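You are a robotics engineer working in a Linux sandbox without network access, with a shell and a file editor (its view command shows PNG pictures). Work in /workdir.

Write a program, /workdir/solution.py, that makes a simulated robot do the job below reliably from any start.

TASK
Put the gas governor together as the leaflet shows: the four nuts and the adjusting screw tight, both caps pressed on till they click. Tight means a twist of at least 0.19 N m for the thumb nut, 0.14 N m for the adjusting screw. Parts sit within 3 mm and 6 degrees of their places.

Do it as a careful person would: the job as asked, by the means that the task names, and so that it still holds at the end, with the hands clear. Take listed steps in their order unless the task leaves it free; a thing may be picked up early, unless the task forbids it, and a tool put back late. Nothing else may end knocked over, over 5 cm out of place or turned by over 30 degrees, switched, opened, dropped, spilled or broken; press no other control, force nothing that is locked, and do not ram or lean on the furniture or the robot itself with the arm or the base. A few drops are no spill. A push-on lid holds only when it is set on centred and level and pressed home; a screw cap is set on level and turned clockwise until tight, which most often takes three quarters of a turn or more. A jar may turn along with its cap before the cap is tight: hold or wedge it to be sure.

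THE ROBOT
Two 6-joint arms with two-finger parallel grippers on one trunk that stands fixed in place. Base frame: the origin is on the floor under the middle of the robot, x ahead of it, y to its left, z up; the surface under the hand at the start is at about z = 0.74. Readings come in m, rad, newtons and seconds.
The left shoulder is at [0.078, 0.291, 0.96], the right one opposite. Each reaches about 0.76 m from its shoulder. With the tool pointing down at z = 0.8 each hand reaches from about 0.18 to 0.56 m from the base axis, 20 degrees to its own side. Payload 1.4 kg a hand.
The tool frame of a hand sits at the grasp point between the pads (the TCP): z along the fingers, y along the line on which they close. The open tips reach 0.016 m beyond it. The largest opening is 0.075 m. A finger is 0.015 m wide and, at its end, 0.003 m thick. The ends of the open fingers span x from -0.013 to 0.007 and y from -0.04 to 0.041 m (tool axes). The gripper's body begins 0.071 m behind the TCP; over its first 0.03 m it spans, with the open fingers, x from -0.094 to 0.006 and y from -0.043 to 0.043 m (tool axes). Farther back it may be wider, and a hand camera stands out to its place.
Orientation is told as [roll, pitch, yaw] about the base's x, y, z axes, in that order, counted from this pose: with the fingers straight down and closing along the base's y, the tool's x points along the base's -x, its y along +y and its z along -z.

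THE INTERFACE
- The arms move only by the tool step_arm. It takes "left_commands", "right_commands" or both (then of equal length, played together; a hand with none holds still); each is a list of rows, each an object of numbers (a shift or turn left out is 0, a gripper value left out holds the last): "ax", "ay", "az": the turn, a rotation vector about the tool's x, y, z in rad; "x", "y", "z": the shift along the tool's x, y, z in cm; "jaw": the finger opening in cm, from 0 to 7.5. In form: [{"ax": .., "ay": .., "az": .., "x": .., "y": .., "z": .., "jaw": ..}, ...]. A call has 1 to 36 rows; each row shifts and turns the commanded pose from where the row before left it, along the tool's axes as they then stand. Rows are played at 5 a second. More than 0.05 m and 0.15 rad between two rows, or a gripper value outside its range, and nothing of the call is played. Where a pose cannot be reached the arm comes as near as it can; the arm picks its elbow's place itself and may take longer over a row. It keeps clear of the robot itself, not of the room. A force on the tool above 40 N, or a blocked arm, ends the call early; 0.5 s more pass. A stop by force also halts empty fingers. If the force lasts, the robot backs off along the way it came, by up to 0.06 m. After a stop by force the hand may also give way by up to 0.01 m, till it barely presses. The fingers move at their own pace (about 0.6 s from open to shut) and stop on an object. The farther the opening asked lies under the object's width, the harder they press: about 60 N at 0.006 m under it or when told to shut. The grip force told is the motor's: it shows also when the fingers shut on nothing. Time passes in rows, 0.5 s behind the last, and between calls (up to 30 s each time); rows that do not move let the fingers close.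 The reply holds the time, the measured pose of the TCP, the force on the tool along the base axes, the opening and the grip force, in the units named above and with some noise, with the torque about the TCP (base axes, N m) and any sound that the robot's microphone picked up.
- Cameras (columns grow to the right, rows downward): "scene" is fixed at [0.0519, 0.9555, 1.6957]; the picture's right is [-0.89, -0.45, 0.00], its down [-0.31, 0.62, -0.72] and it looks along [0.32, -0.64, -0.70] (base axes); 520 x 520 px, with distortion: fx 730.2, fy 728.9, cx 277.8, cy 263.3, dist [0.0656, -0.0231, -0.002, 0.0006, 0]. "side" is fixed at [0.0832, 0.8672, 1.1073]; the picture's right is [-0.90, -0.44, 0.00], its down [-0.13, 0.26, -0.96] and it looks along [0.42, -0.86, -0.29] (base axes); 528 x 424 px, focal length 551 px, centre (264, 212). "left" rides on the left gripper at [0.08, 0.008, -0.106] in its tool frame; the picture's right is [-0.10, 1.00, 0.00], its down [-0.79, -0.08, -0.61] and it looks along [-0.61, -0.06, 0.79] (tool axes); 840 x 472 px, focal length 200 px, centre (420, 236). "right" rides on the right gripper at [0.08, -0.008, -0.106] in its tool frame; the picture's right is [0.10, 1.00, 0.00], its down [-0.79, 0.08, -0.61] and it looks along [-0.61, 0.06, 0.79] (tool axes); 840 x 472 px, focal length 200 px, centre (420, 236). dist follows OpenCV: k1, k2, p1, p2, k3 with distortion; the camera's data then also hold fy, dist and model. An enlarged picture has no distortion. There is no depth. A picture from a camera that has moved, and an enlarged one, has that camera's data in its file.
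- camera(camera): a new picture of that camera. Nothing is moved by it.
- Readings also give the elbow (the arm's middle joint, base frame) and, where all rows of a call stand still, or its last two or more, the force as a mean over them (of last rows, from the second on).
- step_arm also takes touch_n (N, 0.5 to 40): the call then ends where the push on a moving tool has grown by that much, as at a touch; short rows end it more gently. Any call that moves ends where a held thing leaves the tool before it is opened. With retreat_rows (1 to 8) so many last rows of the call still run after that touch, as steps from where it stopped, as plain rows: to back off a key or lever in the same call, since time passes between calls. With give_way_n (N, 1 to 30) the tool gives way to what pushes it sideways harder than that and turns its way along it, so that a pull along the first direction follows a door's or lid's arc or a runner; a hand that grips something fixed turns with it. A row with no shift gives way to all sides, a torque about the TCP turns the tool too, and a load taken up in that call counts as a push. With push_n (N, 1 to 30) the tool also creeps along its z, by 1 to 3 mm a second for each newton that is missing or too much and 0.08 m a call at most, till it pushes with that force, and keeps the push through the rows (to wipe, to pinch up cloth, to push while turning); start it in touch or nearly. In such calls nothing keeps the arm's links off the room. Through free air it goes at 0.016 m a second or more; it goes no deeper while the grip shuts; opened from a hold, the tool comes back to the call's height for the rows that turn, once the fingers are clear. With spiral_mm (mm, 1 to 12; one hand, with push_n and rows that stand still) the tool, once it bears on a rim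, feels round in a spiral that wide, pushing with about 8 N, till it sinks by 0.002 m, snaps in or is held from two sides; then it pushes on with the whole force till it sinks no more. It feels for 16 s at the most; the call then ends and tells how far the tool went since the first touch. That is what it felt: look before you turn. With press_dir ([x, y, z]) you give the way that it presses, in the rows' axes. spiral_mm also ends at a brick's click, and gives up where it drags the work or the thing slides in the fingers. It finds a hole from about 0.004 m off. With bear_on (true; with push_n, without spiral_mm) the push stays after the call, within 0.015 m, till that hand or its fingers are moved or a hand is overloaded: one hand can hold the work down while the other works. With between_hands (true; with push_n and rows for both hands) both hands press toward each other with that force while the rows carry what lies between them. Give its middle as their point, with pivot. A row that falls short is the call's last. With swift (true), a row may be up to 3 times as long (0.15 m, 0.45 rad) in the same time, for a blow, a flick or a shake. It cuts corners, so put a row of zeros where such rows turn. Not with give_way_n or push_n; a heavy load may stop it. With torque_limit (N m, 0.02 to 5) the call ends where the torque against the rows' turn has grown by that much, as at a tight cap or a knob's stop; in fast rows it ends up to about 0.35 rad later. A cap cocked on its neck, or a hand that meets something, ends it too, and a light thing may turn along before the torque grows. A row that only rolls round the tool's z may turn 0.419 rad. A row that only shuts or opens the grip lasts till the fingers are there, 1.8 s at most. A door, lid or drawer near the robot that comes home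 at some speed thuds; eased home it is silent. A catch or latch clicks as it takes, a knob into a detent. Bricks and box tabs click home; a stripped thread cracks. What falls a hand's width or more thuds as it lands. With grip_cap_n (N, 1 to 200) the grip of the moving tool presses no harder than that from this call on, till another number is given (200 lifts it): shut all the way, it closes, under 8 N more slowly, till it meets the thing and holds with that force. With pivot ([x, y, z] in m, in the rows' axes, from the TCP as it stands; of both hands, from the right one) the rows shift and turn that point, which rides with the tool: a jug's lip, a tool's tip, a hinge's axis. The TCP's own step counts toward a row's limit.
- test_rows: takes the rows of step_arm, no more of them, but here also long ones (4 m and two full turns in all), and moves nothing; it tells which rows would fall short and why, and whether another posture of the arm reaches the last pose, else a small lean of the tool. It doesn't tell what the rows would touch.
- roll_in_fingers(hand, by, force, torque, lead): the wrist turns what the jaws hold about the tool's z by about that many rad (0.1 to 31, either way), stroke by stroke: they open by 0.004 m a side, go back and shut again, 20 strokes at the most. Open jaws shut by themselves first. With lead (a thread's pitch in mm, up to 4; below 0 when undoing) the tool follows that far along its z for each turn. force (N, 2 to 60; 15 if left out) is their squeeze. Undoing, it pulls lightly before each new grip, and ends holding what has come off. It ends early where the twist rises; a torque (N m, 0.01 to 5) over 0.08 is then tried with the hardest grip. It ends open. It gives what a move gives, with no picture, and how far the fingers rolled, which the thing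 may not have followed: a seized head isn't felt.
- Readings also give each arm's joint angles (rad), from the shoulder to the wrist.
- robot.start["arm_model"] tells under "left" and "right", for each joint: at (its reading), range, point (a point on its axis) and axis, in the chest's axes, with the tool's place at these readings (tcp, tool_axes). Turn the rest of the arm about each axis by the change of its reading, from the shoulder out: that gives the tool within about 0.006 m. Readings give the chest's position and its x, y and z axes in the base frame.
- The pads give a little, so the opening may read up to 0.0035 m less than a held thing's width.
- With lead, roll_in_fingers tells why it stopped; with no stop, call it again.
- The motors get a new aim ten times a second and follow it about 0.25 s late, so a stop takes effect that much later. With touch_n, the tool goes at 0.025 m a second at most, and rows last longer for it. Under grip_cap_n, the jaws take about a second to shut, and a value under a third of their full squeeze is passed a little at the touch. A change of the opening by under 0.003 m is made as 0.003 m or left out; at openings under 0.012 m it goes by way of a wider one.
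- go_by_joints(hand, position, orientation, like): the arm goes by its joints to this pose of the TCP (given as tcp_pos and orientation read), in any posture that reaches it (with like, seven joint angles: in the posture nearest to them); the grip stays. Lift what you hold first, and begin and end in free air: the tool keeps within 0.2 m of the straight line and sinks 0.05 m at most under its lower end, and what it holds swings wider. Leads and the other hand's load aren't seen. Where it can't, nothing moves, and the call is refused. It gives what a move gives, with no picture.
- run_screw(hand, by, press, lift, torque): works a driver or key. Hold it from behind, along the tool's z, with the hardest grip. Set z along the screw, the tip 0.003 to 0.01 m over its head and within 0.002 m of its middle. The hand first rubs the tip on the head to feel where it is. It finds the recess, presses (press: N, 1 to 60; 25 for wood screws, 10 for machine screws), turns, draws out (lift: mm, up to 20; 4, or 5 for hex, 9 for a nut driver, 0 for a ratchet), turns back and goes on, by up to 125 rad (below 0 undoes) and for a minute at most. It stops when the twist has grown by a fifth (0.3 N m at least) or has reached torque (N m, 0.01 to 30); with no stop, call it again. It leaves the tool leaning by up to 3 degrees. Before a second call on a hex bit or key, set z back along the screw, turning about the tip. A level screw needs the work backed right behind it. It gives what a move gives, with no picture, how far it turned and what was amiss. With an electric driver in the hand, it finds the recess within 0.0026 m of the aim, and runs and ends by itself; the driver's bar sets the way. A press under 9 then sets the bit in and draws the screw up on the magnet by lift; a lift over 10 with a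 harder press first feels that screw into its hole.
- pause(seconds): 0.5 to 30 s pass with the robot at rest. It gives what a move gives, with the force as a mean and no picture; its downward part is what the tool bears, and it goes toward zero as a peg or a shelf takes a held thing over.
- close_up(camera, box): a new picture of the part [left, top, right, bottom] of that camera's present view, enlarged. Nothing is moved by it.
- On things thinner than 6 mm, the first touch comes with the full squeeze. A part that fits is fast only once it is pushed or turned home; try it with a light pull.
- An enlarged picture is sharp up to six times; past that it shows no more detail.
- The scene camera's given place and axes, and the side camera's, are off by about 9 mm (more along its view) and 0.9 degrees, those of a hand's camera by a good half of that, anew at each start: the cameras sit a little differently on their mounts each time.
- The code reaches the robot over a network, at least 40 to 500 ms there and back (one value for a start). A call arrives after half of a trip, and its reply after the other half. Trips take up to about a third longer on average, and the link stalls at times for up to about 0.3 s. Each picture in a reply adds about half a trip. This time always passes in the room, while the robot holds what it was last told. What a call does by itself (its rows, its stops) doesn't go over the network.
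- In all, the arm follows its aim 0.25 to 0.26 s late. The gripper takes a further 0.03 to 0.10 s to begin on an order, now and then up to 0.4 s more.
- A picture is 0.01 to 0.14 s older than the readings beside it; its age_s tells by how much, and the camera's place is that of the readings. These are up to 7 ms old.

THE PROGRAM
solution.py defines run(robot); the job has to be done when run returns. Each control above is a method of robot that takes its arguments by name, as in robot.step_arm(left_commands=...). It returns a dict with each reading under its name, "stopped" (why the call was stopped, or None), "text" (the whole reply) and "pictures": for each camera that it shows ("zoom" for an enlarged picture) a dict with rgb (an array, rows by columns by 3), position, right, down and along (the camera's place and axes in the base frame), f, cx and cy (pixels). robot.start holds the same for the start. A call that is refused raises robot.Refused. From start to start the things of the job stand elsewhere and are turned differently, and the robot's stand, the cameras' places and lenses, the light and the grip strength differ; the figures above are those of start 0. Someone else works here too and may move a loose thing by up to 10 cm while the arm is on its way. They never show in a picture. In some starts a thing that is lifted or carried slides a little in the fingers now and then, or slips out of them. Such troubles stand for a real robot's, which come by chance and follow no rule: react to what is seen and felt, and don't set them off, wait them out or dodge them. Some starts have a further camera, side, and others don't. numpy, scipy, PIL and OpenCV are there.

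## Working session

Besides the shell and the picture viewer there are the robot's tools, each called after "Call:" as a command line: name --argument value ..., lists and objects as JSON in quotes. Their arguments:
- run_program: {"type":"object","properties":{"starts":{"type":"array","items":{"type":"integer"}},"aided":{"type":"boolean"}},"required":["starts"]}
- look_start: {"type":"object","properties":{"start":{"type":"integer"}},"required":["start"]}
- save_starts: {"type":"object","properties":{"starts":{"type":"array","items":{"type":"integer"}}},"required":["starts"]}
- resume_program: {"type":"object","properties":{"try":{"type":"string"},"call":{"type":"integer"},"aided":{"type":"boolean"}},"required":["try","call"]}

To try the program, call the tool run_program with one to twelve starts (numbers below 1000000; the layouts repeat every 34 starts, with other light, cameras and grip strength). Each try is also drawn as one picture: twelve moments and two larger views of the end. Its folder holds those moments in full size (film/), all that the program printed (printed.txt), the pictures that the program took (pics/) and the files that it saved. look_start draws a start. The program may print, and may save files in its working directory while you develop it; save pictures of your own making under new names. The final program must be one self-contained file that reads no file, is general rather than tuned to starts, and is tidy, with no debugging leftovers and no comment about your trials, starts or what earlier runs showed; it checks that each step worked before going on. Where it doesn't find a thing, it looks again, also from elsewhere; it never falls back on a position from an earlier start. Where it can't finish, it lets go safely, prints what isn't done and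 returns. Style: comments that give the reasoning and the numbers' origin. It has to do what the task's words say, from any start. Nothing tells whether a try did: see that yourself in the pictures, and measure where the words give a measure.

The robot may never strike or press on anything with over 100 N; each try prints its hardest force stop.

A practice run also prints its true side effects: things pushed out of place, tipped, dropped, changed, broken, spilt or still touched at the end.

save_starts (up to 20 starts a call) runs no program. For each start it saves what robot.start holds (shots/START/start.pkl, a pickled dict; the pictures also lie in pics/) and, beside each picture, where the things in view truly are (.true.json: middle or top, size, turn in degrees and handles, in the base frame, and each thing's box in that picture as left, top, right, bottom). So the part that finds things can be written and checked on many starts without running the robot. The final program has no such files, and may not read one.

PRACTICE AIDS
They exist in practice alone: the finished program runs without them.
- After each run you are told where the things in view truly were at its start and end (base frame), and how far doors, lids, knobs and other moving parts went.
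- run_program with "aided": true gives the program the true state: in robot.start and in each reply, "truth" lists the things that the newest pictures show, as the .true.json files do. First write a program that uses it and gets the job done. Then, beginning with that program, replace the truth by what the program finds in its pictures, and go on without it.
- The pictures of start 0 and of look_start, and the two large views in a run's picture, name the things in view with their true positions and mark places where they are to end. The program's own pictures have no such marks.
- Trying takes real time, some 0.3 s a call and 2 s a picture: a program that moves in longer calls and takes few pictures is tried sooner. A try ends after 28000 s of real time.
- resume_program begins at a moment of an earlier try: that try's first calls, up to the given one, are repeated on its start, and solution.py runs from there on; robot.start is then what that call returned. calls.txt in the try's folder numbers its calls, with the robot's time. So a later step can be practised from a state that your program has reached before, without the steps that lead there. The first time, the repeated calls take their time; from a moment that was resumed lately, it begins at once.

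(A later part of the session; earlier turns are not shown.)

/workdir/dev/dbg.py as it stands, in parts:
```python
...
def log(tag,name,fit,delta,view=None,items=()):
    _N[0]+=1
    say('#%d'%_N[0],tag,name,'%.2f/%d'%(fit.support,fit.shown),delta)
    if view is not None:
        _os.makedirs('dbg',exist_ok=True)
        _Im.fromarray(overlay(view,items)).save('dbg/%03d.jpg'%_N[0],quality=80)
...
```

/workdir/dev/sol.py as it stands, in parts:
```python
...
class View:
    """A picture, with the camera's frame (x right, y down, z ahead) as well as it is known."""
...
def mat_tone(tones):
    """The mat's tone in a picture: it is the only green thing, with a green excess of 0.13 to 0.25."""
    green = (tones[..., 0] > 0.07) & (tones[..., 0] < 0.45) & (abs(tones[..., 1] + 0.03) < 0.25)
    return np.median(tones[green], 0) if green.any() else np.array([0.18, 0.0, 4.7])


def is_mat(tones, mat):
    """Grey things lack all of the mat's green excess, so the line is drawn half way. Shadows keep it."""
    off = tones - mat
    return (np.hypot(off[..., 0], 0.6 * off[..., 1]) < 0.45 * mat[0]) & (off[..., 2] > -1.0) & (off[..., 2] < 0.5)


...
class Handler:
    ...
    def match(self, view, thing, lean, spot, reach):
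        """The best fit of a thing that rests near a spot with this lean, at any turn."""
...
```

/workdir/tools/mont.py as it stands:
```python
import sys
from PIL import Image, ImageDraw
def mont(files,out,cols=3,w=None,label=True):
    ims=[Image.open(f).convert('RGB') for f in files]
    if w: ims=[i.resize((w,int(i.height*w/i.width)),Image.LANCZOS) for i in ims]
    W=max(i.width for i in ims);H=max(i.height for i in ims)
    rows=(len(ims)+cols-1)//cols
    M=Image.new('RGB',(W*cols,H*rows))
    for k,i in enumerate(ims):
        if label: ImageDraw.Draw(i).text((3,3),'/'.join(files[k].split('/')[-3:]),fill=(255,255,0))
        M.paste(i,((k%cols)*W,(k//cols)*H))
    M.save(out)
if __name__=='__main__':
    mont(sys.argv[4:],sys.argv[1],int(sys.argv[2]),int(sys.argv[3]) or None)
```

```bash
cd /workdir && echo == 179; sed -n '/STEP spring/,$p' runs/069_start179/log.txt | grep -v "sink\|  face" | cut -c1-150 | head -50; echo == 181; sed -n '/STEP spring /,/STEP thumb/p' runs/069_start181/log.txt | grep -v "  face" | cut -c1-150
```

```text
== 179
STEP spring 680.8
shift spring [617.11 205.23] [470.00 250.00] 0 0 left 43
#86 observe spring 0.49/137 [ 0.58 -0.81 -2.09  0.00]
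#87 observe spring 0.49/136 [-1.98 -0.82  1.04  0.00]
t699 l lower p [609.12 206.86 776.76] F [0.70 0.40 0.20] w35.7 g0 
t701 l shut p [608.82 204.95 776.66] F [-0.20  0.10  0.90] w22.8 g21 
#88 inspect spring 0.48/116 [-0.63  0.11  0.13 -0.90  0.27  0.84]
  STOP t706 stopped in row 3 (left hand): the held thing left the tool; the commanded pose is now the measured one
TROUBLE the spring is not in the fingers 707.1
#89 examine test point cap 0.22/79 [ 718.54 -133.82  740.36    0.12    0.15    0.22]
#90 examine spring button 0.30/134 [636.66 184.05 734.16   0.14   0.30   0.32]
#91 examine spring 0.17/137 [454.80 753.15 740.58   0.40   0.17   0.18]
surveyed 784.8 [('spring button', [583.0, 66.0]), ('cover', [482.0, 78.0]), ('thumb nut', [371.0, -169.0]), ('thumb nut', [573.0, -126.0]), ('thumb nu
#92 observe body 0.71/649 [-2.00 -1.83  0.42  0.54]
#93 sight spring 0.08/136 [-0.20 -0.49 62.64 60.00  0.39]
#94 observe body 0.69/687 [ 0.63 -0.70 -0.24  0.14]
#95 sight spring 0.09/135 [-0.08  0.34 67.34 60.00  0.80]
#96 observe body 0.67/651 [-1.32 -1.39  0.51 -0.44]
#97 sight spring 0.08/136 [ 0.23 -0.42 66.59 60.00  0.81]
  over 180 [ 259.30  104.10 1028.89] [ 160.01  557.24 1028.89] [159.46  -6.54  54.30]
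#98 examine dust cap 0.09/154 [767.93 -92.67 739.55   0.03   0.08   0.09]
#99 examine thumb nut 0.30/157 [635.59 183.81 735.66   0.09   0.30   0.30]
#100 examine spring 0.21/137 [456.50 761.04 741.55   0.35   0.18   0.21]
surveyed 887.3 [('spring button', [583.0, 66.0]), ('cover', [482.0, 78.0]), ('thumb nut', [371.0, -169.0]), ('thumb nut', [573.0, -126.0]), ('thumb nu
#101 observe body 0.71/647 [-0.36  0.53 -0.27  0.32]
#102 sight spring 0.08/135 [ 0.00  0.10 59.97 60.00  0.29]
#103 observe body 0.69/679 [ 0.08 -0.49 -0.15  0.10]
#104 sight spring 0.09/136 [ 0.13 -0.07 60.32 60.00  0.34]
#105 observe body 0.67/645 [-1.08 -1.27  0.32 -0.27]
#106 sight spring 0.07/136 [ 0.08 -0.17 67.20 60.00  0.77]
#107 examine thumb nut 0.32/16 [361.90  15.02 740.04   0.01   0.28   0.32]
#108 examine thumb nut 0.26/157 [636.01 183.26 733.63   0.23   0.26   0.26]
#109 examine spring 0.18/137 [453.66 750.82 741.91   0.32   0.18   0.19]
surveyed 984.0 [('spring button', [583.0, 66.0]), ('cover', [482.0, 78.0]), ('thumb nut', [371.0, -169.0]), ('thumb nut', [573.0, -126.0]), ('thumb nu
#110 observe body 0.71/650 [-0.65 -0.41  0.24 -0.00]
#111 sight spring 0.08/135 [ 0.22  0.38 67.17 60.00  0.92]
#112 observe body 0.69/681 [ 0.82  0.12 -0.50  0.40]
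#113 sight spring 0.08/136 [-0.19  0.08 59.66 60.00  0.60]
#114 observe body 0.67/651 [-1.42 -1.28  0.05 -0.43]
#115 sight spring 0.07/136 [ 0.10 -0.05 67.38 60.00  0.40]
TROUBLE not found: spring 1003.6
FAILED Trouble('not found: spring') 1003.6 real 613
Traceback (most recent call last):
  File "solution.py", line 2221, in run
    try: H.assemble();say('DONE',H.link.reply['time_s'],'real',round(_time.time()-t0))
         ~~~~~~~~~~^^
  File "solution.py", line 2110, in assemble
    raise Trouble('not found: ' + ', '.join(thing.name for thing in self.bench.missing()))
<run_path>.Trouble: not found: spring

== 181
STEP spring 1085.3
#120 observe spring 0.64/135 [-0.17 -0.59 -1.28 -0.00]
#121 observe spring 0.60/136 [ 0.09 -0.68 -0.03  0.00]
t1106 l lower p [399.73 164.44 779.70] F [-0.90  0.10  0.00] w36.0 g0 
t1107 l lower p [399.68 162.93 775.13] F [-1.10  1.40  0.30] w36.0 g0 
t1111 l shut p [400.70 163.12 777.58] F [ 1.60 -0.40  0.00] w22.5 g23 
#122 inspect spring 0.54/116 [ 0.02  0.30  0.94 -0.30  0.48  0.00]
#123 inspect spring 0.54/111 [-0.14 -0.08  0.15 -0.06 -0.72  0.00]
#124 observe body 0.45/567 [ 1.31 -6.78 -0.40 -0.57]
#125 observe body 0.46/568 [ 0.63 -1.68 -0.05 -0.10]
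#126 inspect spring 0.53/115 [ 0.03 -0.01 -0.08  0.14 -0.02 -0.00]
#127 observe body 0.41/561 [-0.63 -2.55  0.64 -0.13]
#128 observe body 0.45/562 [-0.61 -2.69  0.44 -0.13]
#129 observe body 0.44/572 [ 0.53 -1.15  0.13  0.05]
  sink [-1.32  0.70 14.04] [ 1.70 -0.80  0.10] 
  sink [ 0.16 -0.73 13.42] [-1.40  2.50 -0.10] 
  sink [ 0.46  0.10 12.11] [ 1.40 -2.30  0.50] 
  sink [ 0.55  0.43 10.19] [ 1.20 -0.60 -0.50] 
  sink [-0.48  0.36  7.97] [-1.20  0.40 -1.00] 
  sink [ 0.00 -0.35  6.87] [-0.60  0.50 -0.30] 
  sink [0.01 0.58 4.67] [0.10 0.50 0.30] 
  sink [ 0.28 -0.62  2.34] [-0.40  0.30  0.10] 
  sink [ 0.27 -0.41  1.54] [ 0.30 -0.10  0.50] !
  sink [ 0.57 -0.30  1.03] [ 1.20 -1.60  3.10] 
  sink [0.68 0.51 1.54] [-1.00  0.90  0.10] !
ends spring [ 0.68  0.51 -0.46] [0 0]
TRUE spring [ 1.00  2.00 63.00] seat 60 tilt 3 rel 116 body [327.00 -33.00] 77.0
#130 observe body 0.50/697 [ 1.35 -1.90  0.11 -0.04]
#131 sight spring 0.42/136 [ 0.03  0.48 62.30 60.00  1.73]
STEP spring button 1156.5
#132 observe spring button 0.68/133 [-1.17 -1.23 -1.91 -0.00]
#133 observe spring button 0.69/133 [-0.35 -0.69  0.42 -0.00]
t1173 l lower p [425.91  67.88 761.18] F [-1.80  1.50  0.30] w38.4 g0 
t1174 l lower p [425.69  67.38 760.37] F [-0.80  1.00  0.50] w38.4 g0 
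t1177 l shut p [425.78  67.08 760.08] F [ 0.60 -0.20  0.10] w24.9 g23 
#134 inspect spring button 0.71/109 [-0.23 -0.49 -0.24 -0.47  0.36  0.00]
#135 inspect spring button 0.66/109 [-0.01 -0.03  0.07  0.09  0.13 -0.00]
#136 observe body 0.45/623 [ 0.46 -2.80 -0.27 -0.15]
#137 inspect spring button 0.65/109 [-0.02 -0.01  0.02  0.01 -0.04  0.00]
#138 observe body 0.46/611 [ 0.33 -0.93  1.00  0.08]
#139 observe body 0.45/613 [ 2.30 -1.80 -0.87  0.16]
#140 observe body 0.45/611 [ 1.95 -1.71 -0.19  0.20]
  sink [-0.26  0.53 12.28] [ 1.10 -2.40  0.50] 
  sink [-0.01 -0.15  8.93] [ 3.80 -3.50  0.40] 
  sink [ 0.39 -0.04  7.93] [-0.90 -1.00  1.30] 
  sink [-0.12 -0.13  7.02] [-0.60  1.30 -0.20] !
  sink [ 0.19 -0.24  8.04] [-0.60  1.10 -0.40] !
ends spring button [ 0.19 -0.24  6.04] [0 0]
  sink [ 0.33 -0.09 10.62] [-0.70  2.10  0.40] 
  sink [-1.41  0.17  7.59] [-0.30  1.20 -0.60] 
  sink [1.31 0.26 7.59] [ 2.10 -4.00  3.10] 
  sink [ 0.38 -0.13  6.55] [ 1.10 -2.10  5.50] 
  sink [0.29 0.07 6.95] [0.50 0.60 4.30] !
ends spring button [1.09 0.07 4.95] [0.80 0.00]
  sink [-0.63 -0.01 10.15] [ 0.60 -1.10 -0.10] 
  sink [0.28 0.82 8.66] [ 1.00 -1.10  0.30] 
  sink [ 0.16 -0.19  6.93] [-0.60  0.80 -0.30] 
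  sink [0.67 0.73 7.74] [-0.80  1.10  0.20] !
  sink [ 0.54 -1.10  6.88] [-1.00  1.30  1.00] 
  sink [ 0.04 -1.31  7.69] [-0.80  1.30  1.00] !
ends spring button [ 0.29 -0.55  5.69] [0.25 0.76]
  sink [-0.35 -0.32 11.07] [ 0.30 -0.20  0.90] 
  sink [ 0.36 -0.01  9.11] [-0.80  1.50  1.20] 
  sink [ 0.44 -0.20  7.90] [-0.70 -0.50 -0.70] 
  sink [-0.06  0.01  7.81] [ 1.50 -1.40 -0.40] !
  sink [-0.07 -0.19  7.10] [ 0.00 -0.50  1.30] 
  sink [-0.17  0.02  7.03] [ 1.30 -0.60  3.90] !
ends spring button [-0.82  0.49  5.03] [-0.65  0.47]
  sink [-0.06 -0.09 10.03] [ 0.30 -0.30 -0.10] 
  sink [-0.39 -0.58  8.53] [ 0.80 -0.70  0.30] 
  sink [-0.10 -0.56  6.51] [ 0.40 -1.30  4.20] 
  sink [-1.00 -0.76  7.36] [-0.40  1.40  0.30] !
  sink [1.13 0.24 6.88] [-0.80  0.50  2.40] 
  sink [ 0.63 -0.07  7.53] [ 0.90 -0.60  0.10] !
ends spring button [-0.02 -0.54  5.53] [-0.65 -0.47]
  sink [-0.04 -0.12 11.88] [ 0.50 -0.30  0.40] 
  sink [0.25 0.30 8.80] [-0.40  0.10  0.20] 
  sink [0.54 0.00 6.99] [ 0.50 -1.50  1.70] 
  sink [-0.68 -0.49  7.52] [0.40 0.30 0.00] !
  sink [0.44 0.21 7.19] [-1.00  1.20  0.40] !
  sink [-0.17 -0.30  7.40] [-0.70  0.50 -1.30] !
ends spring button [ 0.07 -1.06  5.40] [ 0.25 -0.76]
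#141 inspect spring button 0.66/109 [-0.05 -0.02 -0.01  0.14 -0.25  0.00]
#142 observe body 0.42/624 [-0.28 -2.38  0.77 -0.41]
#143 observe body 0.42/624 [-0.35 -2.38  0.64 -0.38]
#144 inspect spring button 0.66/109 [-0.04 -0.01  0.04  0.00 -0.04  0.00]
#145 observe body 0.44/607 [ 1.08 -2.50 -0.48  0.14]
  sink [ 0.33  0.65 11.11] [ 1.50 -2.80 -0.10] 
  sink [-1.01 -0.66 10.11] [ 0.40 -0.80  1.30] 
  sink [1.52 0.13 8.14] [-0.30 -0.70 -0.10] 
  sink [ 0.50 -0.25  7.57] [-1.00  1.60 -0.40] !
  sink [1.51 0.15 7.03] [ 0.80 -1.00  1.60] !
  sink [ 0.39 -0.55  6.72] [-2.20  2.50  0.30] 
ends spring button [ 0.39 -0.55  4.72] [0 0]
  sink [0.15 0.42 9.74] [-0.90  2.20  0.30] 
  sink [ 0.31 -1.20  8.52] [ 0.60 -2.10  0.30] 
  sink [ 0.42 -0.17  7.10] [-1.60  0.50  0.00] !
  sink [ 0.10 -0.57  7.46] [-0.90  1.60 -0.20] !
  sink [ 0.71 -0.16  6.60] [-1.40  1.80  0.90] 
  sink [ 0.71 -0.57  7.24] [-1.40  1.20  0.50] !
ends spring button [ 2.21 -0.57  5.24] [1.50 0.00]
  sink [-0.24  0.01  7.98] [-2.60  2.80 -0.60] 
  sink [-0.75  0.02  7.07] [-0.40  1.00  0.10] !
  sink [ 0.46 -0.09  7.17] [ 1.40 -1.80  2.90] 
  sink [0.57 0.32 6.52] [ 0.20 -0.40  3.40] 
ends spring button [1.63 1.38 4.52] [1.06 1.06]
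  sink [-0.27 -0.02  9.02] [ 0.50 -0.40  1.00] 
  sink [-0.89  0.53  5.75] [ 1.90 -2.00  0.30] 
  sink [-0.50  0.54  4.34] [ 0.10 -0.50 -0.70] 
  sink [-0.33 -0.57  3.13] [-1.40  1.50 -0.60] 
  sink [-0.05 -1.07  1.71] [-0.10  0.60  2.60] 
  sink [0.27 0.46 0.59] [-0.40 -1.40  3.40] 
ends spring button [ 0.27  1.96 -1.41] [0.00 1.50]
TRUE spring button [ 2.00  4.00 96.00] seat 93 tilt 3 rel -63 body [327.00 -33.00] 77.0
#146 observe body 0.45/738 [ 2.33 -1.30 -0.54  0.03]
#147 sight spring button 0.62/132 [ 0.52  0.52 93.46 93.00  3.26]
STEP cover 1330.1
#148 observe cover 0.07/346 [ 5.19 26.74  3.14 -3.06]
#149 observe cover 0.07/331 [ 14.42  33.37   5.28 -10.95]
TROUBLE the cover is not where it was 1343.6
#150 examine cover 0.73/378 [ 361.41 -124.59  741.74    0.20    0.17    0.73]
surveyed 1413.3 [('cover', [361.0, -125.0]), ('thumb nut', [571.0, -443.0]), ('thumb nut', [458.0, -386.0]), ('thumb nut', [440.0, -316.0]), ('adjusti
STEP cover 1413.3
#151 observe cover 0.80/317 [-0.97 -0.06  0.52  0.04]
#152 observe cover 0.81/305 [-0.72  0.92  0.19  0.15]
t1433 r lower p [ 359.10 -123.65  792.86] F [-2.20 -0.80  0.20] w48.0 g0 
t1437 r shut p [ 359.81 -123.79  792.44] F [ 1.10  0.50 -1.00] w35.4 g50 
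#153 inspect cover 0.57/325 [-2.20 -0.51 -0.07  0.18 -3.55 -0.36]
  >> t1447 heard: thud, thud
#154 inspect cover 0.75/332 [ -9.99   0.36  -1.08  -0.11 -12.34  -2.31]
#155 observe body 0.44/610 [-2.34  3.64 -1.19 -2.35]
#156 observe body 0.44/609 [-0.14 -0.11 -0.16 -0.01]
#157 inspect cover 0.77/332 [ 0.01 -0.01 -0.09  0.04  0.03 -0.00]
#158 observe body 0.43/67 [-2.33 -0.63  1.95 -0.37]
#159 observe body 0.45/67 [-1.03  1.55  0.80  0.36]
#160 observe body 0.42/68 [-0.18 -0.32  0.18  0.18]
  sink [-0.42 -0.08 62.95] [-0.80 -0.70 -1.80] 
  sink [-0.69 -1.00 61.91] [ 0.90  0.50 -2.80] 
  sink [ 0.35 -0.57 59.70] [ 3.00  1.80 -2.20] 
  sink [-1.57 -1.63 58.62] [ 0.60  1.00 -2.60] 
  sink [-2.60 -2.77 56.40] [ 2.80  0.50 -1.40] 
  sink [ 0.52  0.07 56.24] [ 0.20  0.30 -1.50] 
  sink [-0.48 -0.25 53.45] [ 1.50  1.60 -2.50] 
  sink [ 0.20  0.23 52.52] [-1.30 -0.80 -2.20] 
  sink [-0.23 -0.78 50.24] [ 0.10  1.80 -2.10] 
  sink [ 0.55 -0.00 48.40] [ 1.70  0.80 -1.70] 
  sink [ 0.07  0.19 47.21] [ 0.60 -0.50 -2.20] 
  sink [-0.66 -0.12 44.99] [-0.30  0.30 -1.30] 
  sink [-0.49 -0.06 41.77] [ 1.10  1.10 -1.80] 
  sink [ 0.48  0.83 40.54] [ 0.10  0.00 -1.50] 
  sink [-0.26  0.35 37.74] [ 1.30 -0.10 -1.90] 
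  sink [ 0.21  0.22 34.93] [ 1.90  2.00 -3.00] 
  sink [-0.50 -0.69 33.06] [ 0.90  1.00 -2.10] 
  sink [-0.12 -0.41 31.23] [-1.10 -1.20 -2.00] 
  sink [-0.23 -0.13 30.80] [ 0.90  0.60 -1.90] 
  sink [ 1.11 -0.52 29.02] [-1.60 -1.20 -2.40] 
  sink [-0.22 -0.51 27.28] [-0.30  0.10 -1.40] 
  sink [ 0.60  0.53 24.86] [-0.90 -1.40 -2.40] 
  sink [-1.04  0.62 21.90] [ 2.20  3.00 -2.40] 
  sink [ 0.31 -0.37 21.03] [-0.50 -0.80 -1.70] 
  sink [ 1.25 -0.39 18.91] [-2.90 -3.50 -1.40] 
  sink [-0.69  0.36 15.80] [ 1.40  1.90 -0.60] 
  sink [ 0.27 -0.03 15.21] [-1.30 -1.90 -1.60] 
  sink [ 0.11  0.40 13.26] [ 0.60 -1.00 -1.40] 
  sink [ 0.74 -0.34 10.83] [ 0.40  0.60 -2.30] 
  sink [-0.65 -0.68  7.03] [ 1.50  1.70 -1.70] 
  sink [-0.13  0.64  6.82] [-3.00 -3.60 -1.60] 
  sink [ 1.05 -0.40  5.66] [-0.90 -0.90 -2.60] 
  sink [-0.52 -0.13  2.66] [ 1.00  2.20 -2.10] 
  sink [-0.82 -0.45  0.37] [ 1.80  0.50 -1.00] 
ends cover [-0.82 -0.45 -1.63] [0 0]
TRUE cover [-0.00  1.00 48.00] seat 48 tilt 0 rel -90 body [322.00 -30.00] 74.0
#161 observe body 0.59/604 [-0.64  0.27 -2.45  0.23]
#162 sight cover 0.80/350 [-0.01  0.42 48.13 48.00  0.57]
STEP thumb nut 1518.8
```

```bash
cd /workdir && sed -n '/^site/,/STEP spring /p' runs/069_start181/log.txt | grep -v "  face\|sink\|lower" | cut -c1-135
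```

```text
site [348.00  -8.00 740.00] 90 right 0 59 ['thumb nut']
shift thumb nut [353.22   4.42] [ 485.00 -260.00] 0 0 right 0
#29 observe thumb nut 0.75/155 [0.08 3.78 1.61 0.00]
#30 observe thumb nut 0.73/155 [-1.15  1.31  0.02 -0.00]
t239 r shut p [351.90   8.96 761.35] F [0.20 0.00 2.40] w23.1 g29 
#31 inspect thumb nut 0.68/125 [ 0.19 -0.15  0.08 -0.44  0.41 -0.00]
#32 inspect thumb nut 0.72/125 [-0.09 -0.10  0.06  0.33 -0.19 -0.00]
#33 observe thumb nut 0.71/155 [ 0.05 -0.20  0.18 -0.00]
site [348.00  -8.00 740.00] 90 right 0 59 []
#34 observe body 0.74/477 [1.53 1.48 0.74 0.07]
#35 observe body 0.75/465 [-0.19  0.38  0.01  0.00]
t279 r shut p [ 500.44 -119.19  778.11] F [-0.50 -0.60 -0.40] w59.7 g50 
#36 inspect body 0.73/357 [-0.04  0.68  0.36 -0.19  0.31  0.06]
#37 inspect body 0.68/359 [-0.02 -0.07  0.06  0.01  0.02  0.05]
  STOP t299 stopped in row 7 (right hand): the held thing left the tool; the commanded pose is now the measured one
TROUBLE the body is not in the fingers 300.0
  STOP t301 stopped in row 2 (right hand): the held thing left the tool; the commanded pose is now the measured one
#38 examine body 0.66/505 [333.76 -30.53 745.28   2.38   0.18   0.66]
surveyed 371.4 [('filter ring', [348.0, 327.0]), ('valve spindle', [316.0, 133.0]), ('diaphragm', [543.0, 195.0]), ('spring', [400.0, 1
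STEP filter ring 371.4
#39 observe filter ring 0.80/167 [-1.05  0.33 -1.53  0.00]
#40 observe filter ring 0.77/167 [-0.20 -0.63  0.15  0.00]
t396 l shut p [348.11 324.68 772.58] F [1.00 1.30 0.10] w34.8 g29 
#41 inspect filter ring 0.70/144 [-1.06 -0.98 -0.04 -0.94  0.83 -0.00]
#42 inspect filter ring 0.64/143 [-0.04 -0.03  0.12  0.03  0.02 -0.00]
#43 observe body 0.60/417 [-0.53 -2.56  5.45 -0.42]
#44 observe body 0.59/418 [ 0.57 -1.30  0.28  0.01]
#45 inspect filter ring 0.65/144 [-0.04  0.01  0.14 -0.05  0.10 -0.00]
#46 observe body 0.61/440 [-0.47 -2.91 -0.47 -0.16]
#47 observe body 0.52/443 [ 0.75 -1.76  0.80 -0.09]
#48 observe body 0.57/443 [ 0.84 -1.89 -0.22  0.12]
ends filter ring [-0.27 -0.09 -1.32] [0 0]
TRUE filter ring [ 0.00 -1.00 14.00] seat 12 tilt 3 rel 107 body [327.00 -32.00] 76.0
#49 observe body 0.57/586 [ 0.28 -1.86 -0.12 -0.12]
#50 sight filter ring 0.76/131 [-1.38 -1.34 11.54 12.00  2.78]
STEP valve spindle 441.7
#51 observe valve spindle 0.73/175 [-0.95 -1.71  0.01  0.00]
#52 observe valve spindle 0.71/175 [-0.48 -0.35  0.06  0.00]
t462 l shut p [315.03 130.53 790.54] F [-0.30  0.00  0.30] w6.9 g40 
#53 inspect valve spindle 0.78/128 [-1.23  0.10 -0.36 -0.23  0.43  0.00]
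#54 inspect valve spindle 0.79/128 [-0.23 -0.04  0.62 -0.02  0.30 -0.00]
#55 observe body 0.62/571 [ 2.70 -0.70  0.40  0.23]
#56 inspect valve spindle 0.77/128 [ 0.13 -0.02 -0.27  0.09 -0.07 -0.00]
#57 observe body 0.59/552 [ 1.19 -1.88 -0.13  0.02]
ends valve spindle [ 0.27 -0.35 -1.39] [0 0]
TRUE valve spindle [ 2.00  0.00 14.00] seat 12 tilt 3 rel -86 body [327.00 -32.00] 76.0
#58 observe body 0.38/680 [ 0.18 -1.33 -0.54 -0.02]
#59 observe body 0.40/680 [ 0.17 -1.29 -0.49 -0.00]
#60 sight valve spindle 0.33/103 [ 0.68 -0.43 13.11 12.00  1.10]
#61 observe body 0.47/661 [ 1.19 -1.72 -0.16  0.01]
#62 sight valve spindle 0.23/171 [ 0.20  0.77 40.60 12.00  1.71]
#63 observe body 0.39/641 [-1.15 -2.81 -1.28 -0.38]
#64 observe body 0.42/640 [-0.20 -3.46  0.72 -0.37]
#65 sight valve spindle 0.27/105 [-0.24 -0.29 12.15 12.00  1.06]
STEP diaphragm 521.9
#66 observe diaphragm 0.59/316 [-0.55 -0.09 -2.68  0.18]
#67 observe diaphragm 0.56/311 [-0.63 -1.20  0.31 -0.08]
t546 l shut p [543.08 192.89 758.38] F [-0.70 -1.10  2.40] w22.8 g14 
#68 inspect diaphragm 0.60/282 [-2.16  0.98  1.01  0.53  0.15 -0.01]
#69 inspect diaphragm 0.64/281 [-0.11 -0.03  0.19  0.00 -0.02  0.06]
#70 observe body 0.32/599 [-0.10  3.16 -0.35  0.33]
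#71 observe body 0.38/599 [ 0.14  2.26 -0.75  0.25]
#72 observe body 0.40/600 [ 0.81 -2.02 -0.33 -0.07]
#73 observe body 0.41/600 [ 0.77 -1.98 -0.30 -0.05]
#74 inspect diaphragm 0.61/281 [-0.11 -0.01  0.10 -0.01  0.03 -0.09]
#75 observe body 0.43/126 [ 2.11 -2.37 -1.66  0.56]
TRUE diaphragm [ 5.00  1.00 46.00] seat 46 tilt 17 rel 179 body [327.00 -32.00] 76.0
#76 observe body 0.44/144 [ 1.57 -3.80  0.35  0.67]
#77 caught diaphragm 0.13/330 [ 6.90  7.04 69.65  0.46]
pressed diaphragm 5 14.2
TROUBLE the diaphragm does not sit right 599.9
#78 examine cover 0.15/405 [531.38 647.68 711.50   0.81   0.12   0.15]
surveyed 674.1 [('spring', [400.0, 165.0]), ('spring button', [427.0, 70.0]), ('cover', [362.0, -196.0]), ('thumb nut', [571.0, -443.0]
#79 caught diaphragm 0.51/349 [ 5.84  0.87 59.46 16.55]
#80 caught diaphragm 0.50/346 [ 6.45  0.51 61.03 16.96]
#81 caught diaphragm 0.59/351 [ 5.87  0.45 59.57 15.90]
STEP diaphragm 697.0
shift diaphragm [332.60 -27.13] [ 350.00 -380.00] 16 0 right 0
#82 observe diaphragm 0.53/312 [-0.03  0.30 -0.35 -0.27]
#83 observe diaphragm 0.53/309 [-0.22  0.04  0.04 -0.04]
t715 r shut p [332.45 -23.64 824.14] F [-0.50  0.00  0.40] w27.0 g2 
#84 inspect diaphragm 0.43/279 [-0.79  0.80  0.41 -2.27  2.10 -1.31]
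  STOP t721 stopped in row 2 (right hand): the held thing left the tool; the commanded pose is now the measured one
TROUBLE the diaphragm is not in the fingers 722.5
#85 examine cover 0.16/402 [530.12 644.27 714.09   0.68   0.10   0.16]
surveyed 787.0 [('spring', [400.0, 165.0]), ('spring button', [427.0, 70.0]), ('cover', [362.0, -196.0]), ('thumb nut', [571.0, -443.0]
#86 caught diaphragm 0.53/348 [ 6.28  2.61 59.56 16.68]
#87 caught diaphragm 0.48/348 [ 5.93  1.34 61.70 17.38]
#88 caught diaphragm 0.56/351 [ 5.70  1.21 59.10 17.14]
STEP diaphragm 811.1
shift diaphragm [331.82 -27.10] [ 350.00 -380.00] 17 0 right 0
#89 observe diaphragm 0.51/312 [-0.07 -0.08  0.23  0.02]
#90 observe diaphragm 0.51/307 [-0.57  0.84  0.19  0.18]
t834 r shut p [331.51 -23.16 825.96] F [0.70 2.00 1.10] w26.7 g6 
#91 inspect diaphragm 0.57/287 [ 0.85  0.27  0.67 -0.61 10.24  0.37]
  STOP t840 stopped in row 2 (right hand): the held thing left the tool; the commanded pose is now the measured one
TROUBLE the diaphragm is not in the fingers 841.5
#92 examine cover 0.15/403 [527.86 644.77 715.19   0.58   0.11   0.15]
surveyed 906.5 [('spring', [400.0, 165.0]), ('spring button', [427.0, 70.0]), ('cover', [362.0, -196.0]), ('thumb nut', [571.0, -443.0]
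#93 caught diaphragm 0.52/349 [ 5.24  0.98 59.46 16.71]
#94 caught diaphragm 0.46/340 [ 6.55  1.78 60.09 16.91]
#95 caught diaphragm 0.57/351 [ 5.54  1.13 59.64 16.21]
STEP diaphragm 928.6
shift diaphragm [331.86 -27.28] [ 350.00 -380.00] 16 0 right 0
#96 observe diaphragm 0.61/311 [-0.09  0.92 -0.63 -0.15]
#97 observe diaphragm 0.62/310 [ 0.26 -0.18  0.39 -0.11]
t950 r shut p [333.10 -23.32 824.68] F [-0.10  0.20  0.10] w26.7 g7 
#98 inspect diaphragm 0.49/285 [ 1.69 -0.66 -0.20  0.17  1.16 -0.13]
#99 inspect diaphragm 0.51/286 [-0.07  0.08  0.12 -0.06  0.02  0.06]
#100 observe diaphragm 0.67/336 [ 1.06 -0.08  0.41  0.01]
#101 observe diaphragm 0.59/309 [-0.79 -0.46  0.17  0.20]
#102 observe diaphragm 0.57/304 [-0.39 -0.82  0.23 -0.24]
t992 r shut p [ 351.65 -382.74  761.88] F [ 0.00  0.80 -0.50] w23.4 g2 
#103 inspect diaphragm 0.56/272 [-1.48 -0.04  1.33  0.37 -0.25 -0.21]
#104 inspect diaphragm 0.48/273 [-0.36 -0.01  0.33  0.22  0.02  0.03]
#105 observe body 0.40/647 [ 1.91  2.97 -0.65  1.26]
#106 observe body 0.41/647 [ 1.91  2.98 -0.64  1.27]
#107 observe body 0.40/645 [ 1.00 -1.53  0.17  0.08]
#108 observe body 0.42/645 [ 1.09 -1.64  0.28  0.09]
#109 inspect diaphragm 0.50/274 [ 0.04 -0.05 -0.05  0.01  0.07  0.13]
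#110 observe body 0.54/77 [ 0.21 -0.08  1.83  0.44]
#111 observe body 0.55/77 [-0.14 -0.10  1.81 -0.04]
#112 observe body 0.57/77 [-0.66  0.23  0.95  0.20]
TRUE diaphragm [ 5.00  1.00 70.00] seat 46 tilt 3 rel -179 body [327.00 -33.00] 77.0
#113 observe body 0.55/83 [ 0.03 -0.09 -0.79  0.05]
#114 caught diaphragm 0.46/306 [ 4.00 -0.22 68.71  0.58]
TRUE diaphragm [ 5.00  1.00 70.00] seat 46 tilt 3 rel -179 body [327.00 -33.00] 77.0
TRUE diaphragm [ 2.00  1.00 46.00] seat 46 tilt 3 rel -180 body [327.00 -33.00] 77.0
#115 observe body 0.50/83 [ 0.57  0.89 -0.25 -0.23]
#116 caught diaphragm 0.16/324 [-9.56  0.97 69.89  0.88]
pressed diaphragm 5 -2.9
TRUE diaphragm [ 2.00  1.00 46.00] seat 46 tilt 3 rel -180 body [327.00 -33.00] 77.0
#117 observe body 0.41/606 [-0.49 -1.35 -2.84 -0.03]
#118 observe body 0.39/612 [-0.31 -1.16 -3.23  0.04]
#119 sight diaphragm 0.65/315 [-0.26  0.20 46.15 46.00  2.34]
STEP spring 1085.3
```

```bash
cd /workdir && d=runs/069_start181/dbg; python3 tools/mont.py /tmp/m.jpg 2 800 $d/038.jpg $d/043.jpg $d/152.jpg $d/154.jpg
```

```text
(no output)
```

View /tmp/m.jpg

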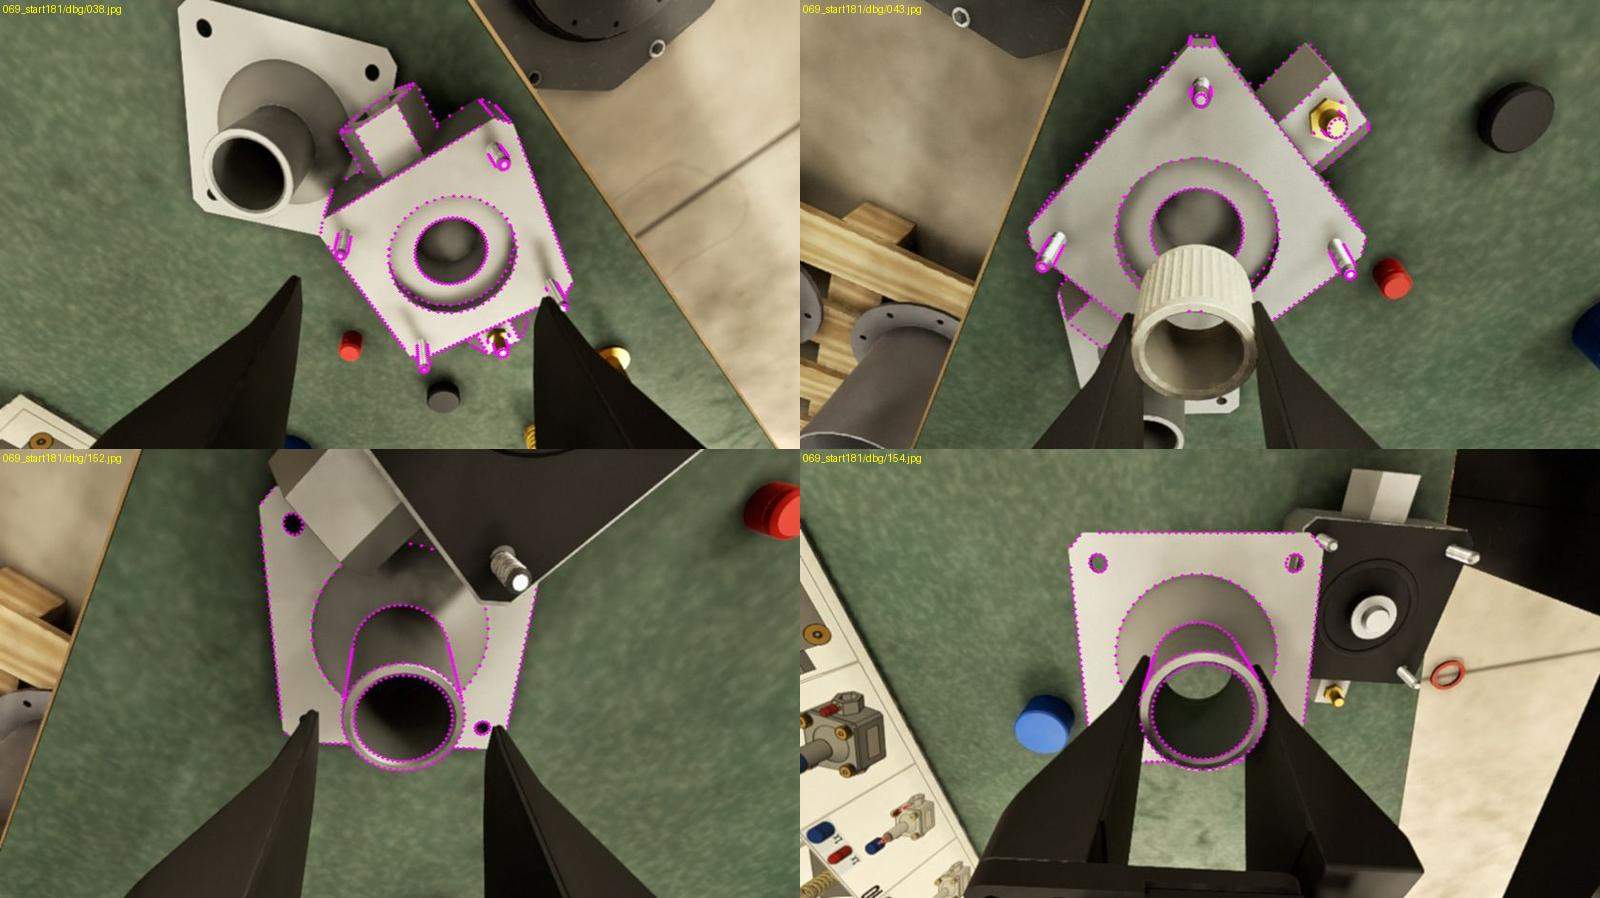

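```bash
cd /workdir && python3 tools/mont.py /tmp/m.jpg 2 800 runs/069_start171/dbg/046.jpg runs/069_start179/dbg/090.jpg runs/069_start179/dbg/099.jpg runs/069_start179/dbg/087.jpg; sed -n '/STEP valve spindle/,/TROUBLE/p' runs/069_start171/log.txt | head -12 | cut -c1-150; cat dev/maps.py | head -40; ls runs/069_start179/pics | tail -4
```

```text
STEP valve spindle 284.9
#43 observe valve spindle 0.73/174 [ 0.17  0.09  0.07 -0.00]
#44 observe valve spindle 0.73/173 [ 0.04 -0.43 -0.15 -0.00]
t295 l lower p [353.59 288.71 791.98] F [-0.70 -0.60  0.40] w21.6 g0 
t299 l shut p [353.68 288.81 791.30] F [0.40 0.30 0.10] w6.7 g49 
#45 inspect valve spindle 0.75/129 [-0.24  0.10 -0.29  0.01 -0.05 -0.00]
  STOP t303 stopped in row 3 (left hand): the held thing left the tool; the commanded pose is now the measured one
TROUBLE the valve spindle is not in the fingers 304.2
STEP valve spindle 358.6
TROUBLE the valve spindle could not be brought within reach 358.6
STEP valve spindle 358.6
TROUBLE the valve spindle could not be brought within reach 358.6
import pickle,sys,glob,numpy as np,cv2
from sol import *
sys.path.insert(0,'/workdir/tools');from dump import sheet
ims=[]
for r in sys.argv[1:]:
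    D=pickle.load(open(sorted(glob.glob(f'/workdir/runs/{r}/state/*.pkl'))[0],'rb'));m,u=[a.astype('f4') for a in D['maps']]
    im=np.zeros((*m.shape,3),np.uint8)+90;im[m>0]=(60,140,60);im[m>85]=(90,190,90);im[u<0]=(200,60,60);im[(u>165)&(m>85)]=(150,230,150)
    im[Plan.under([Thing(n,Pose(*p)) for n,p in D['things'] if p],0)]=(255,255,255)
    ims.append(im[::-1,::-1])
sheet(ims,'/workdir/view/a.png',3,600,sys.argv[1:])
813_zoom.json
813_zoom.png
814_zoom.json
814_zoom.png
```

View /tmp/m.jpg

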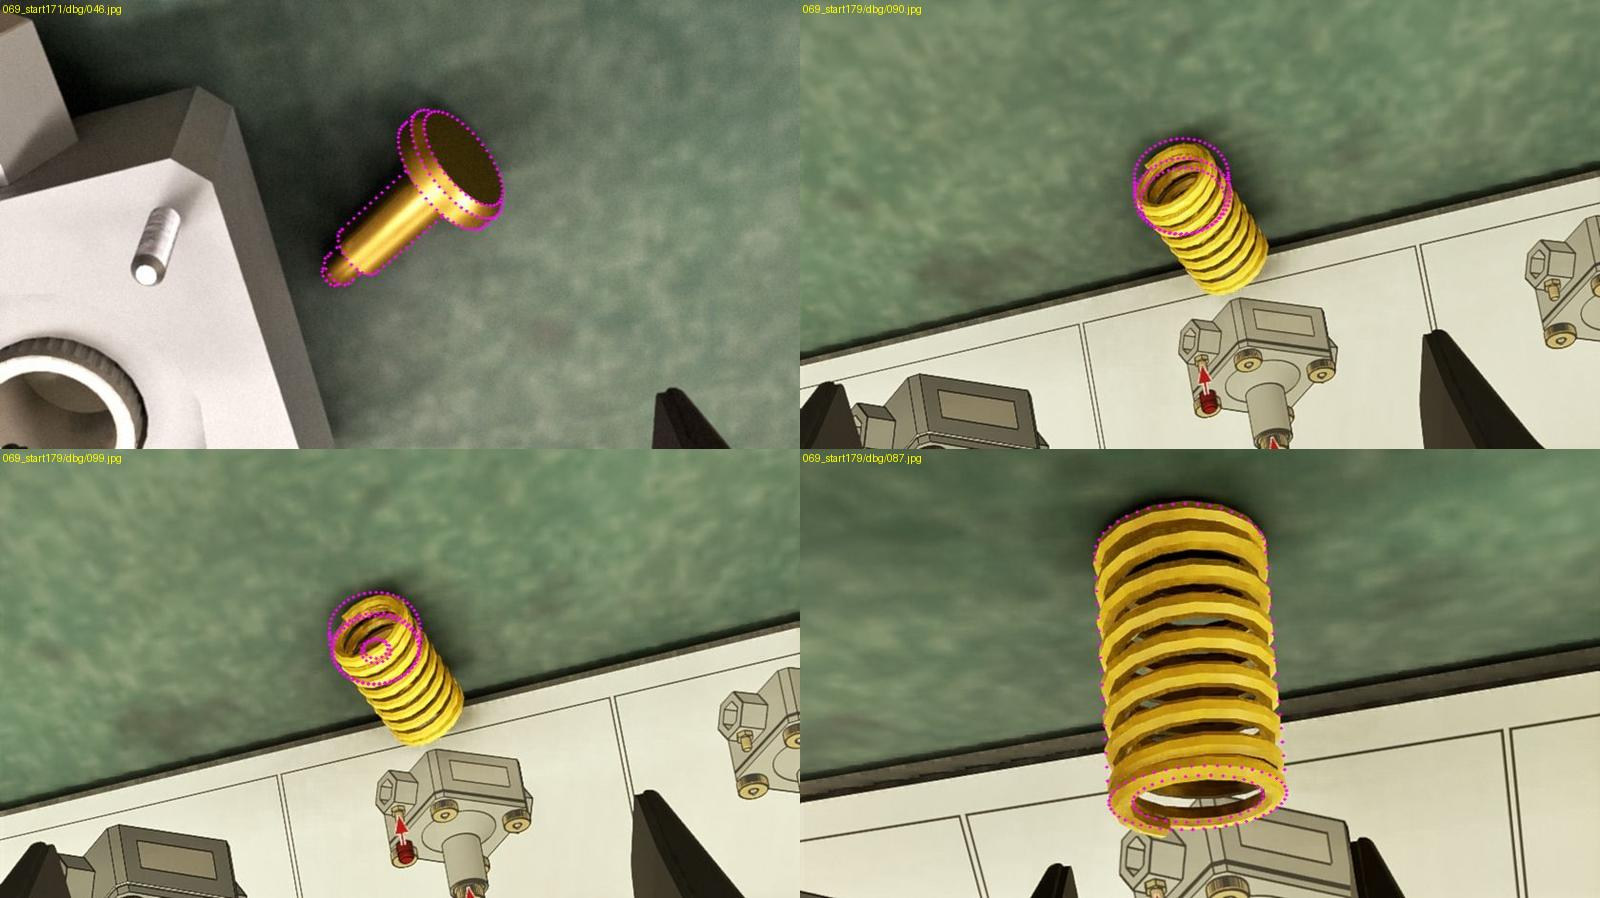

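```bash
cd /workdir/dev && grep -l "pics" *.py; wc -l q*.py u*.py; cat q9.py | head -50; cat ../runs/069_start179/pics/814_zoom.json | head -c 600; head -5 ../runs/069_start179/calls.txt
```

```text
b1.py
b2.py
b3.py
m4.py
plan_view.py
q1.py
q6.py
q8.py
q9.py
t3.py
u4.py
   18 q1.py
   20 q10.py
   65 q11.py
   31 q12.py
    8 q13.py
   20 q2.py
   15 q3.py
   14 q4.py
   13 q5.py
   18 q6.py
   12 q7.py
   31 q8.py
   37 q9.py
   13 u1.py
   22 u2.py
   11 u2b.py
    8 u3.py
   27 u4.py
   31 u5.py
  414 total
"""offline planner: toppled parts"""
from sol import *
import sol,pickle,glob,sys,json,time
np.set_printoptions(precision=0,suppress=True,linewidth=170)
class R: pass
class Fake(Assembler):
    def pick(self,g): g.arm.grasp=g;self.bench.things.remove(g.thing);self.n.append(g.thing.name[:3]+g.arm.name[0].upper()+('%d'%round(math.degrees(g.tilt)) if g.tilt else ''))
    def set_down(self,arm,place): arm.held.pose=arm.held.settled(place);self.bench.things.append(arm.held);arm.grasp=None;self.n[-1]+='*%d'%math.degrees(place.lean)
rng=np.random.default_rng(int(sys.argv[1]))
ok=bad=0
for s in range(int(sys.argv[1]),20,2):
    r=R();r.start=pickle.load(open(f'/workdir/shots/{s}/start.pkl','rb'))
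    T=json.load(open(glob.glob(f'/workdir/shots/{s}/pics/*scene*.true.json')[0]));T=T if isinstance(T,list) else T.get('things',T)
    H=Fake(r);H.n=[];t0=time.time();H.bench.on_mat=H.bench.unblocked=np.full(Plan.POINTS.shape[:2],300.)
    for t in T:
        c=[x for x in H.bench.missing() if x.name==t['name'].replace('governor ','')]
        if c: c[0].pose=standing(np.array(t['centre'][:2])*1000,math.radians(t['yaw']))
    b=H.bench.body
    for i in range(8):
        if H.suits(b.pose,2): break
        H.arrange()
    out=[]
    for st in H.steps:
        arms=list(H.workers(st))
        part=min((t for t in H.bench.others() if t.name==st.name),key=lambda t:min(a.distance(t.pose.t) for a in arms))
        H.n=[]
        if st.name in TOPPLED and rng.random()<0.4:
            p=part.pose.t;lean=rng.choice(part.leans[1:]);part.pose=standing(p,rng.uniform(0,6.28))@part.shape.leaning(lean)
            t0=time.time()
            try: a=H.fetch(part,arms);a.grasp=None;ok+=1;res='ok'
            except Trouble: bad+=1;res='BAD d%.0f'%min(a.distance(p) for a in H.arms);H.bench.things.remove(part)
            out.append('%s%d:%s %s %.0fs'%(st.name[:8],math.degrees(lean),' '.join(H.n),res,time.time()-t0))
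        else:
            a=H.fetch(part,arms);a.grasp=None
        b.shape=b.shape.plus(part.shape,(*st.at,st.seat))
    print(s,' | '.join(out),flush=True)
print(ok,bad)
{"position": [0.3411, 0.1239, 0.9825], "right": [0.9293, -0.3695, 0.0022], "down": [-0.2959, -0.7407, 0.6032], "along": [-0.2213, -0.5612, -0.7976], "f": 1201.8, "cx": 456.0, "cy": 506.0, "age_s": 0.124}1 2.4 s step_arm
2 3.5 s step_arm
3 4.7 s pause
4 4.9 s close_up
5 6.7 s step_arm
```

```bash
cd /workdir/dev && cat > q14.py <<'E'
from sol import *
import glob,re,collections
from PIL import Image
np.set_printoptions(precision=2,suppress=True,linewidth=170,floatmode='fixed')
S=collections.defaultdict(list)
for f in glob.glob('/workdir/runs/06[23789]_*/log.txt'):
    for l in open(f):
        m=re.match(r'#(\d+) examine ([a-z ]+) ([\d.]+)/(\d+) \[(.*)\]',l)
        if not m or float(m[3])<0.5: continue
        lean=float(m[5].split()[3]);rgb=np.array(Image.open(f[:-7]+'dbg/%03d.jpg'%int(m[1])))
        r,g,b=rgb.astype(int).transpose(2,0,1);mag=(r>190)&(b>190)&(g<110)
        if mag.sum()<30: continue
        mask=cv2.fillConvexPoly(np.zeros(mag.shape,'u1'),cv2.convexHull(np.argwhere(mag)[:,::-1].astype('i4').copy()),1)>0
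        mask&=~ndimage.binary_dilation(mag,iterations=3)
        v=View.__new__(View);v.rgb=rgb;t=v.tones;mat=mat_tone(t)
        if mask.sum()<30: continue
        S[m[2],lean>30].append(np.r_[np.median(t[mask],0)-mat,is_mat(t,mat)[mask].mean()])
for k in sorted(S):
    a=np.array(S[k]);print(k,len(a),'min',a.min(0),'med',np.median(a,0),'max',a.max(0))
E
python3 q14.py
```

```text
('adjusting screw', False) 49 min [-0.07  0.01 -0.21  0.00] med [0.17 0.47 0.37 0.00] max [0.22 0.70 0.95 0.00]
('body', False) 2 min [-0.16 -0.03  0.62  0.06] med [-0.16 -0.02  0.62  0.06] max [-0.16 -0.01  0.62  0.06]
('cover', False) 57 min [-0.16 -0.03  0.18  0.01] med [-0.15  0.00  0.60  0.02] max [-0.12  0.04  0.76  0.06]
('diaphragm', False) 54 min [-0.20  0.01 -1.04  0.02] med [-0.16  0.04 -0.76  0.03] max [-0.12  0.07 -0.62  0.07]
('dust cap', False) 48 min [-0.23 -0.70  0.03  0.00] med [-0.15 -0.56  0.22  0.00] max [-0.06 -0.34  0.49  0.00]
('dust cap', True) 1 min [-0.29 -0.41 -0.20  0.00] med [-0.29 -0.41 -0.20  0.00] max [-0.29 -0.41 -0.20  0.00]
('filter ring', False) 53 min [-0.14  0.03 -0.80  0.00] med [-0.11  0.09  0.28  0.01] max [-0.09  0.12  0.54  0.10]
('spring', False) 54 min [-0.08  0.03 -2.27  0.00] med [ 0.31  0.71 -0.03  0.00] max [0.37 0.81 0.20 0.07]
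('spring button', False) 49 min [-0.21 -0.00 -0.76  0.01] med [-0.17  0.01 -0.49  0.03] max [-0.13  0.03 -0.09  0.05]
('spring button', True) 1 min [-0.20  0.03 -0.66  0.05] med [-0.20  0.03 -0.66  0.05] max [-0.20  0.03 -0.66  0.05]
('test point cap', False) 52 min [-1.09  0.37 -1.16  0.00] med [-0.76  0.60 -0.10  0.00] max [-0.50  0.80  0.29  0.00]
('thumb nut', False) 205 min [-0.08  0.04 -0.55  0.00] med [0.15 0.39 0.54 0.00] max [0.22 0.70 0.98 0.25]
('thumb nut', True) 9 min [0.00 0.15 0.28 0.00] med [0.07 0.22 0.73 0.00] max [0.09 0.46 0.90 0.02]
('valve spindle', False) 53 min [ 0.03  0.31 -0.17  0.00] med [0.19 0.55 0.17 0.00] max [0.26 0.75 0.61 0.08]
('valve spindle', True) 4 min [ 0.09  0.31 -0.54  0.03] med [ 0.15  0.47 -0.36  0.06] max [ 0.17  0.62 -0.16  0.15]
```

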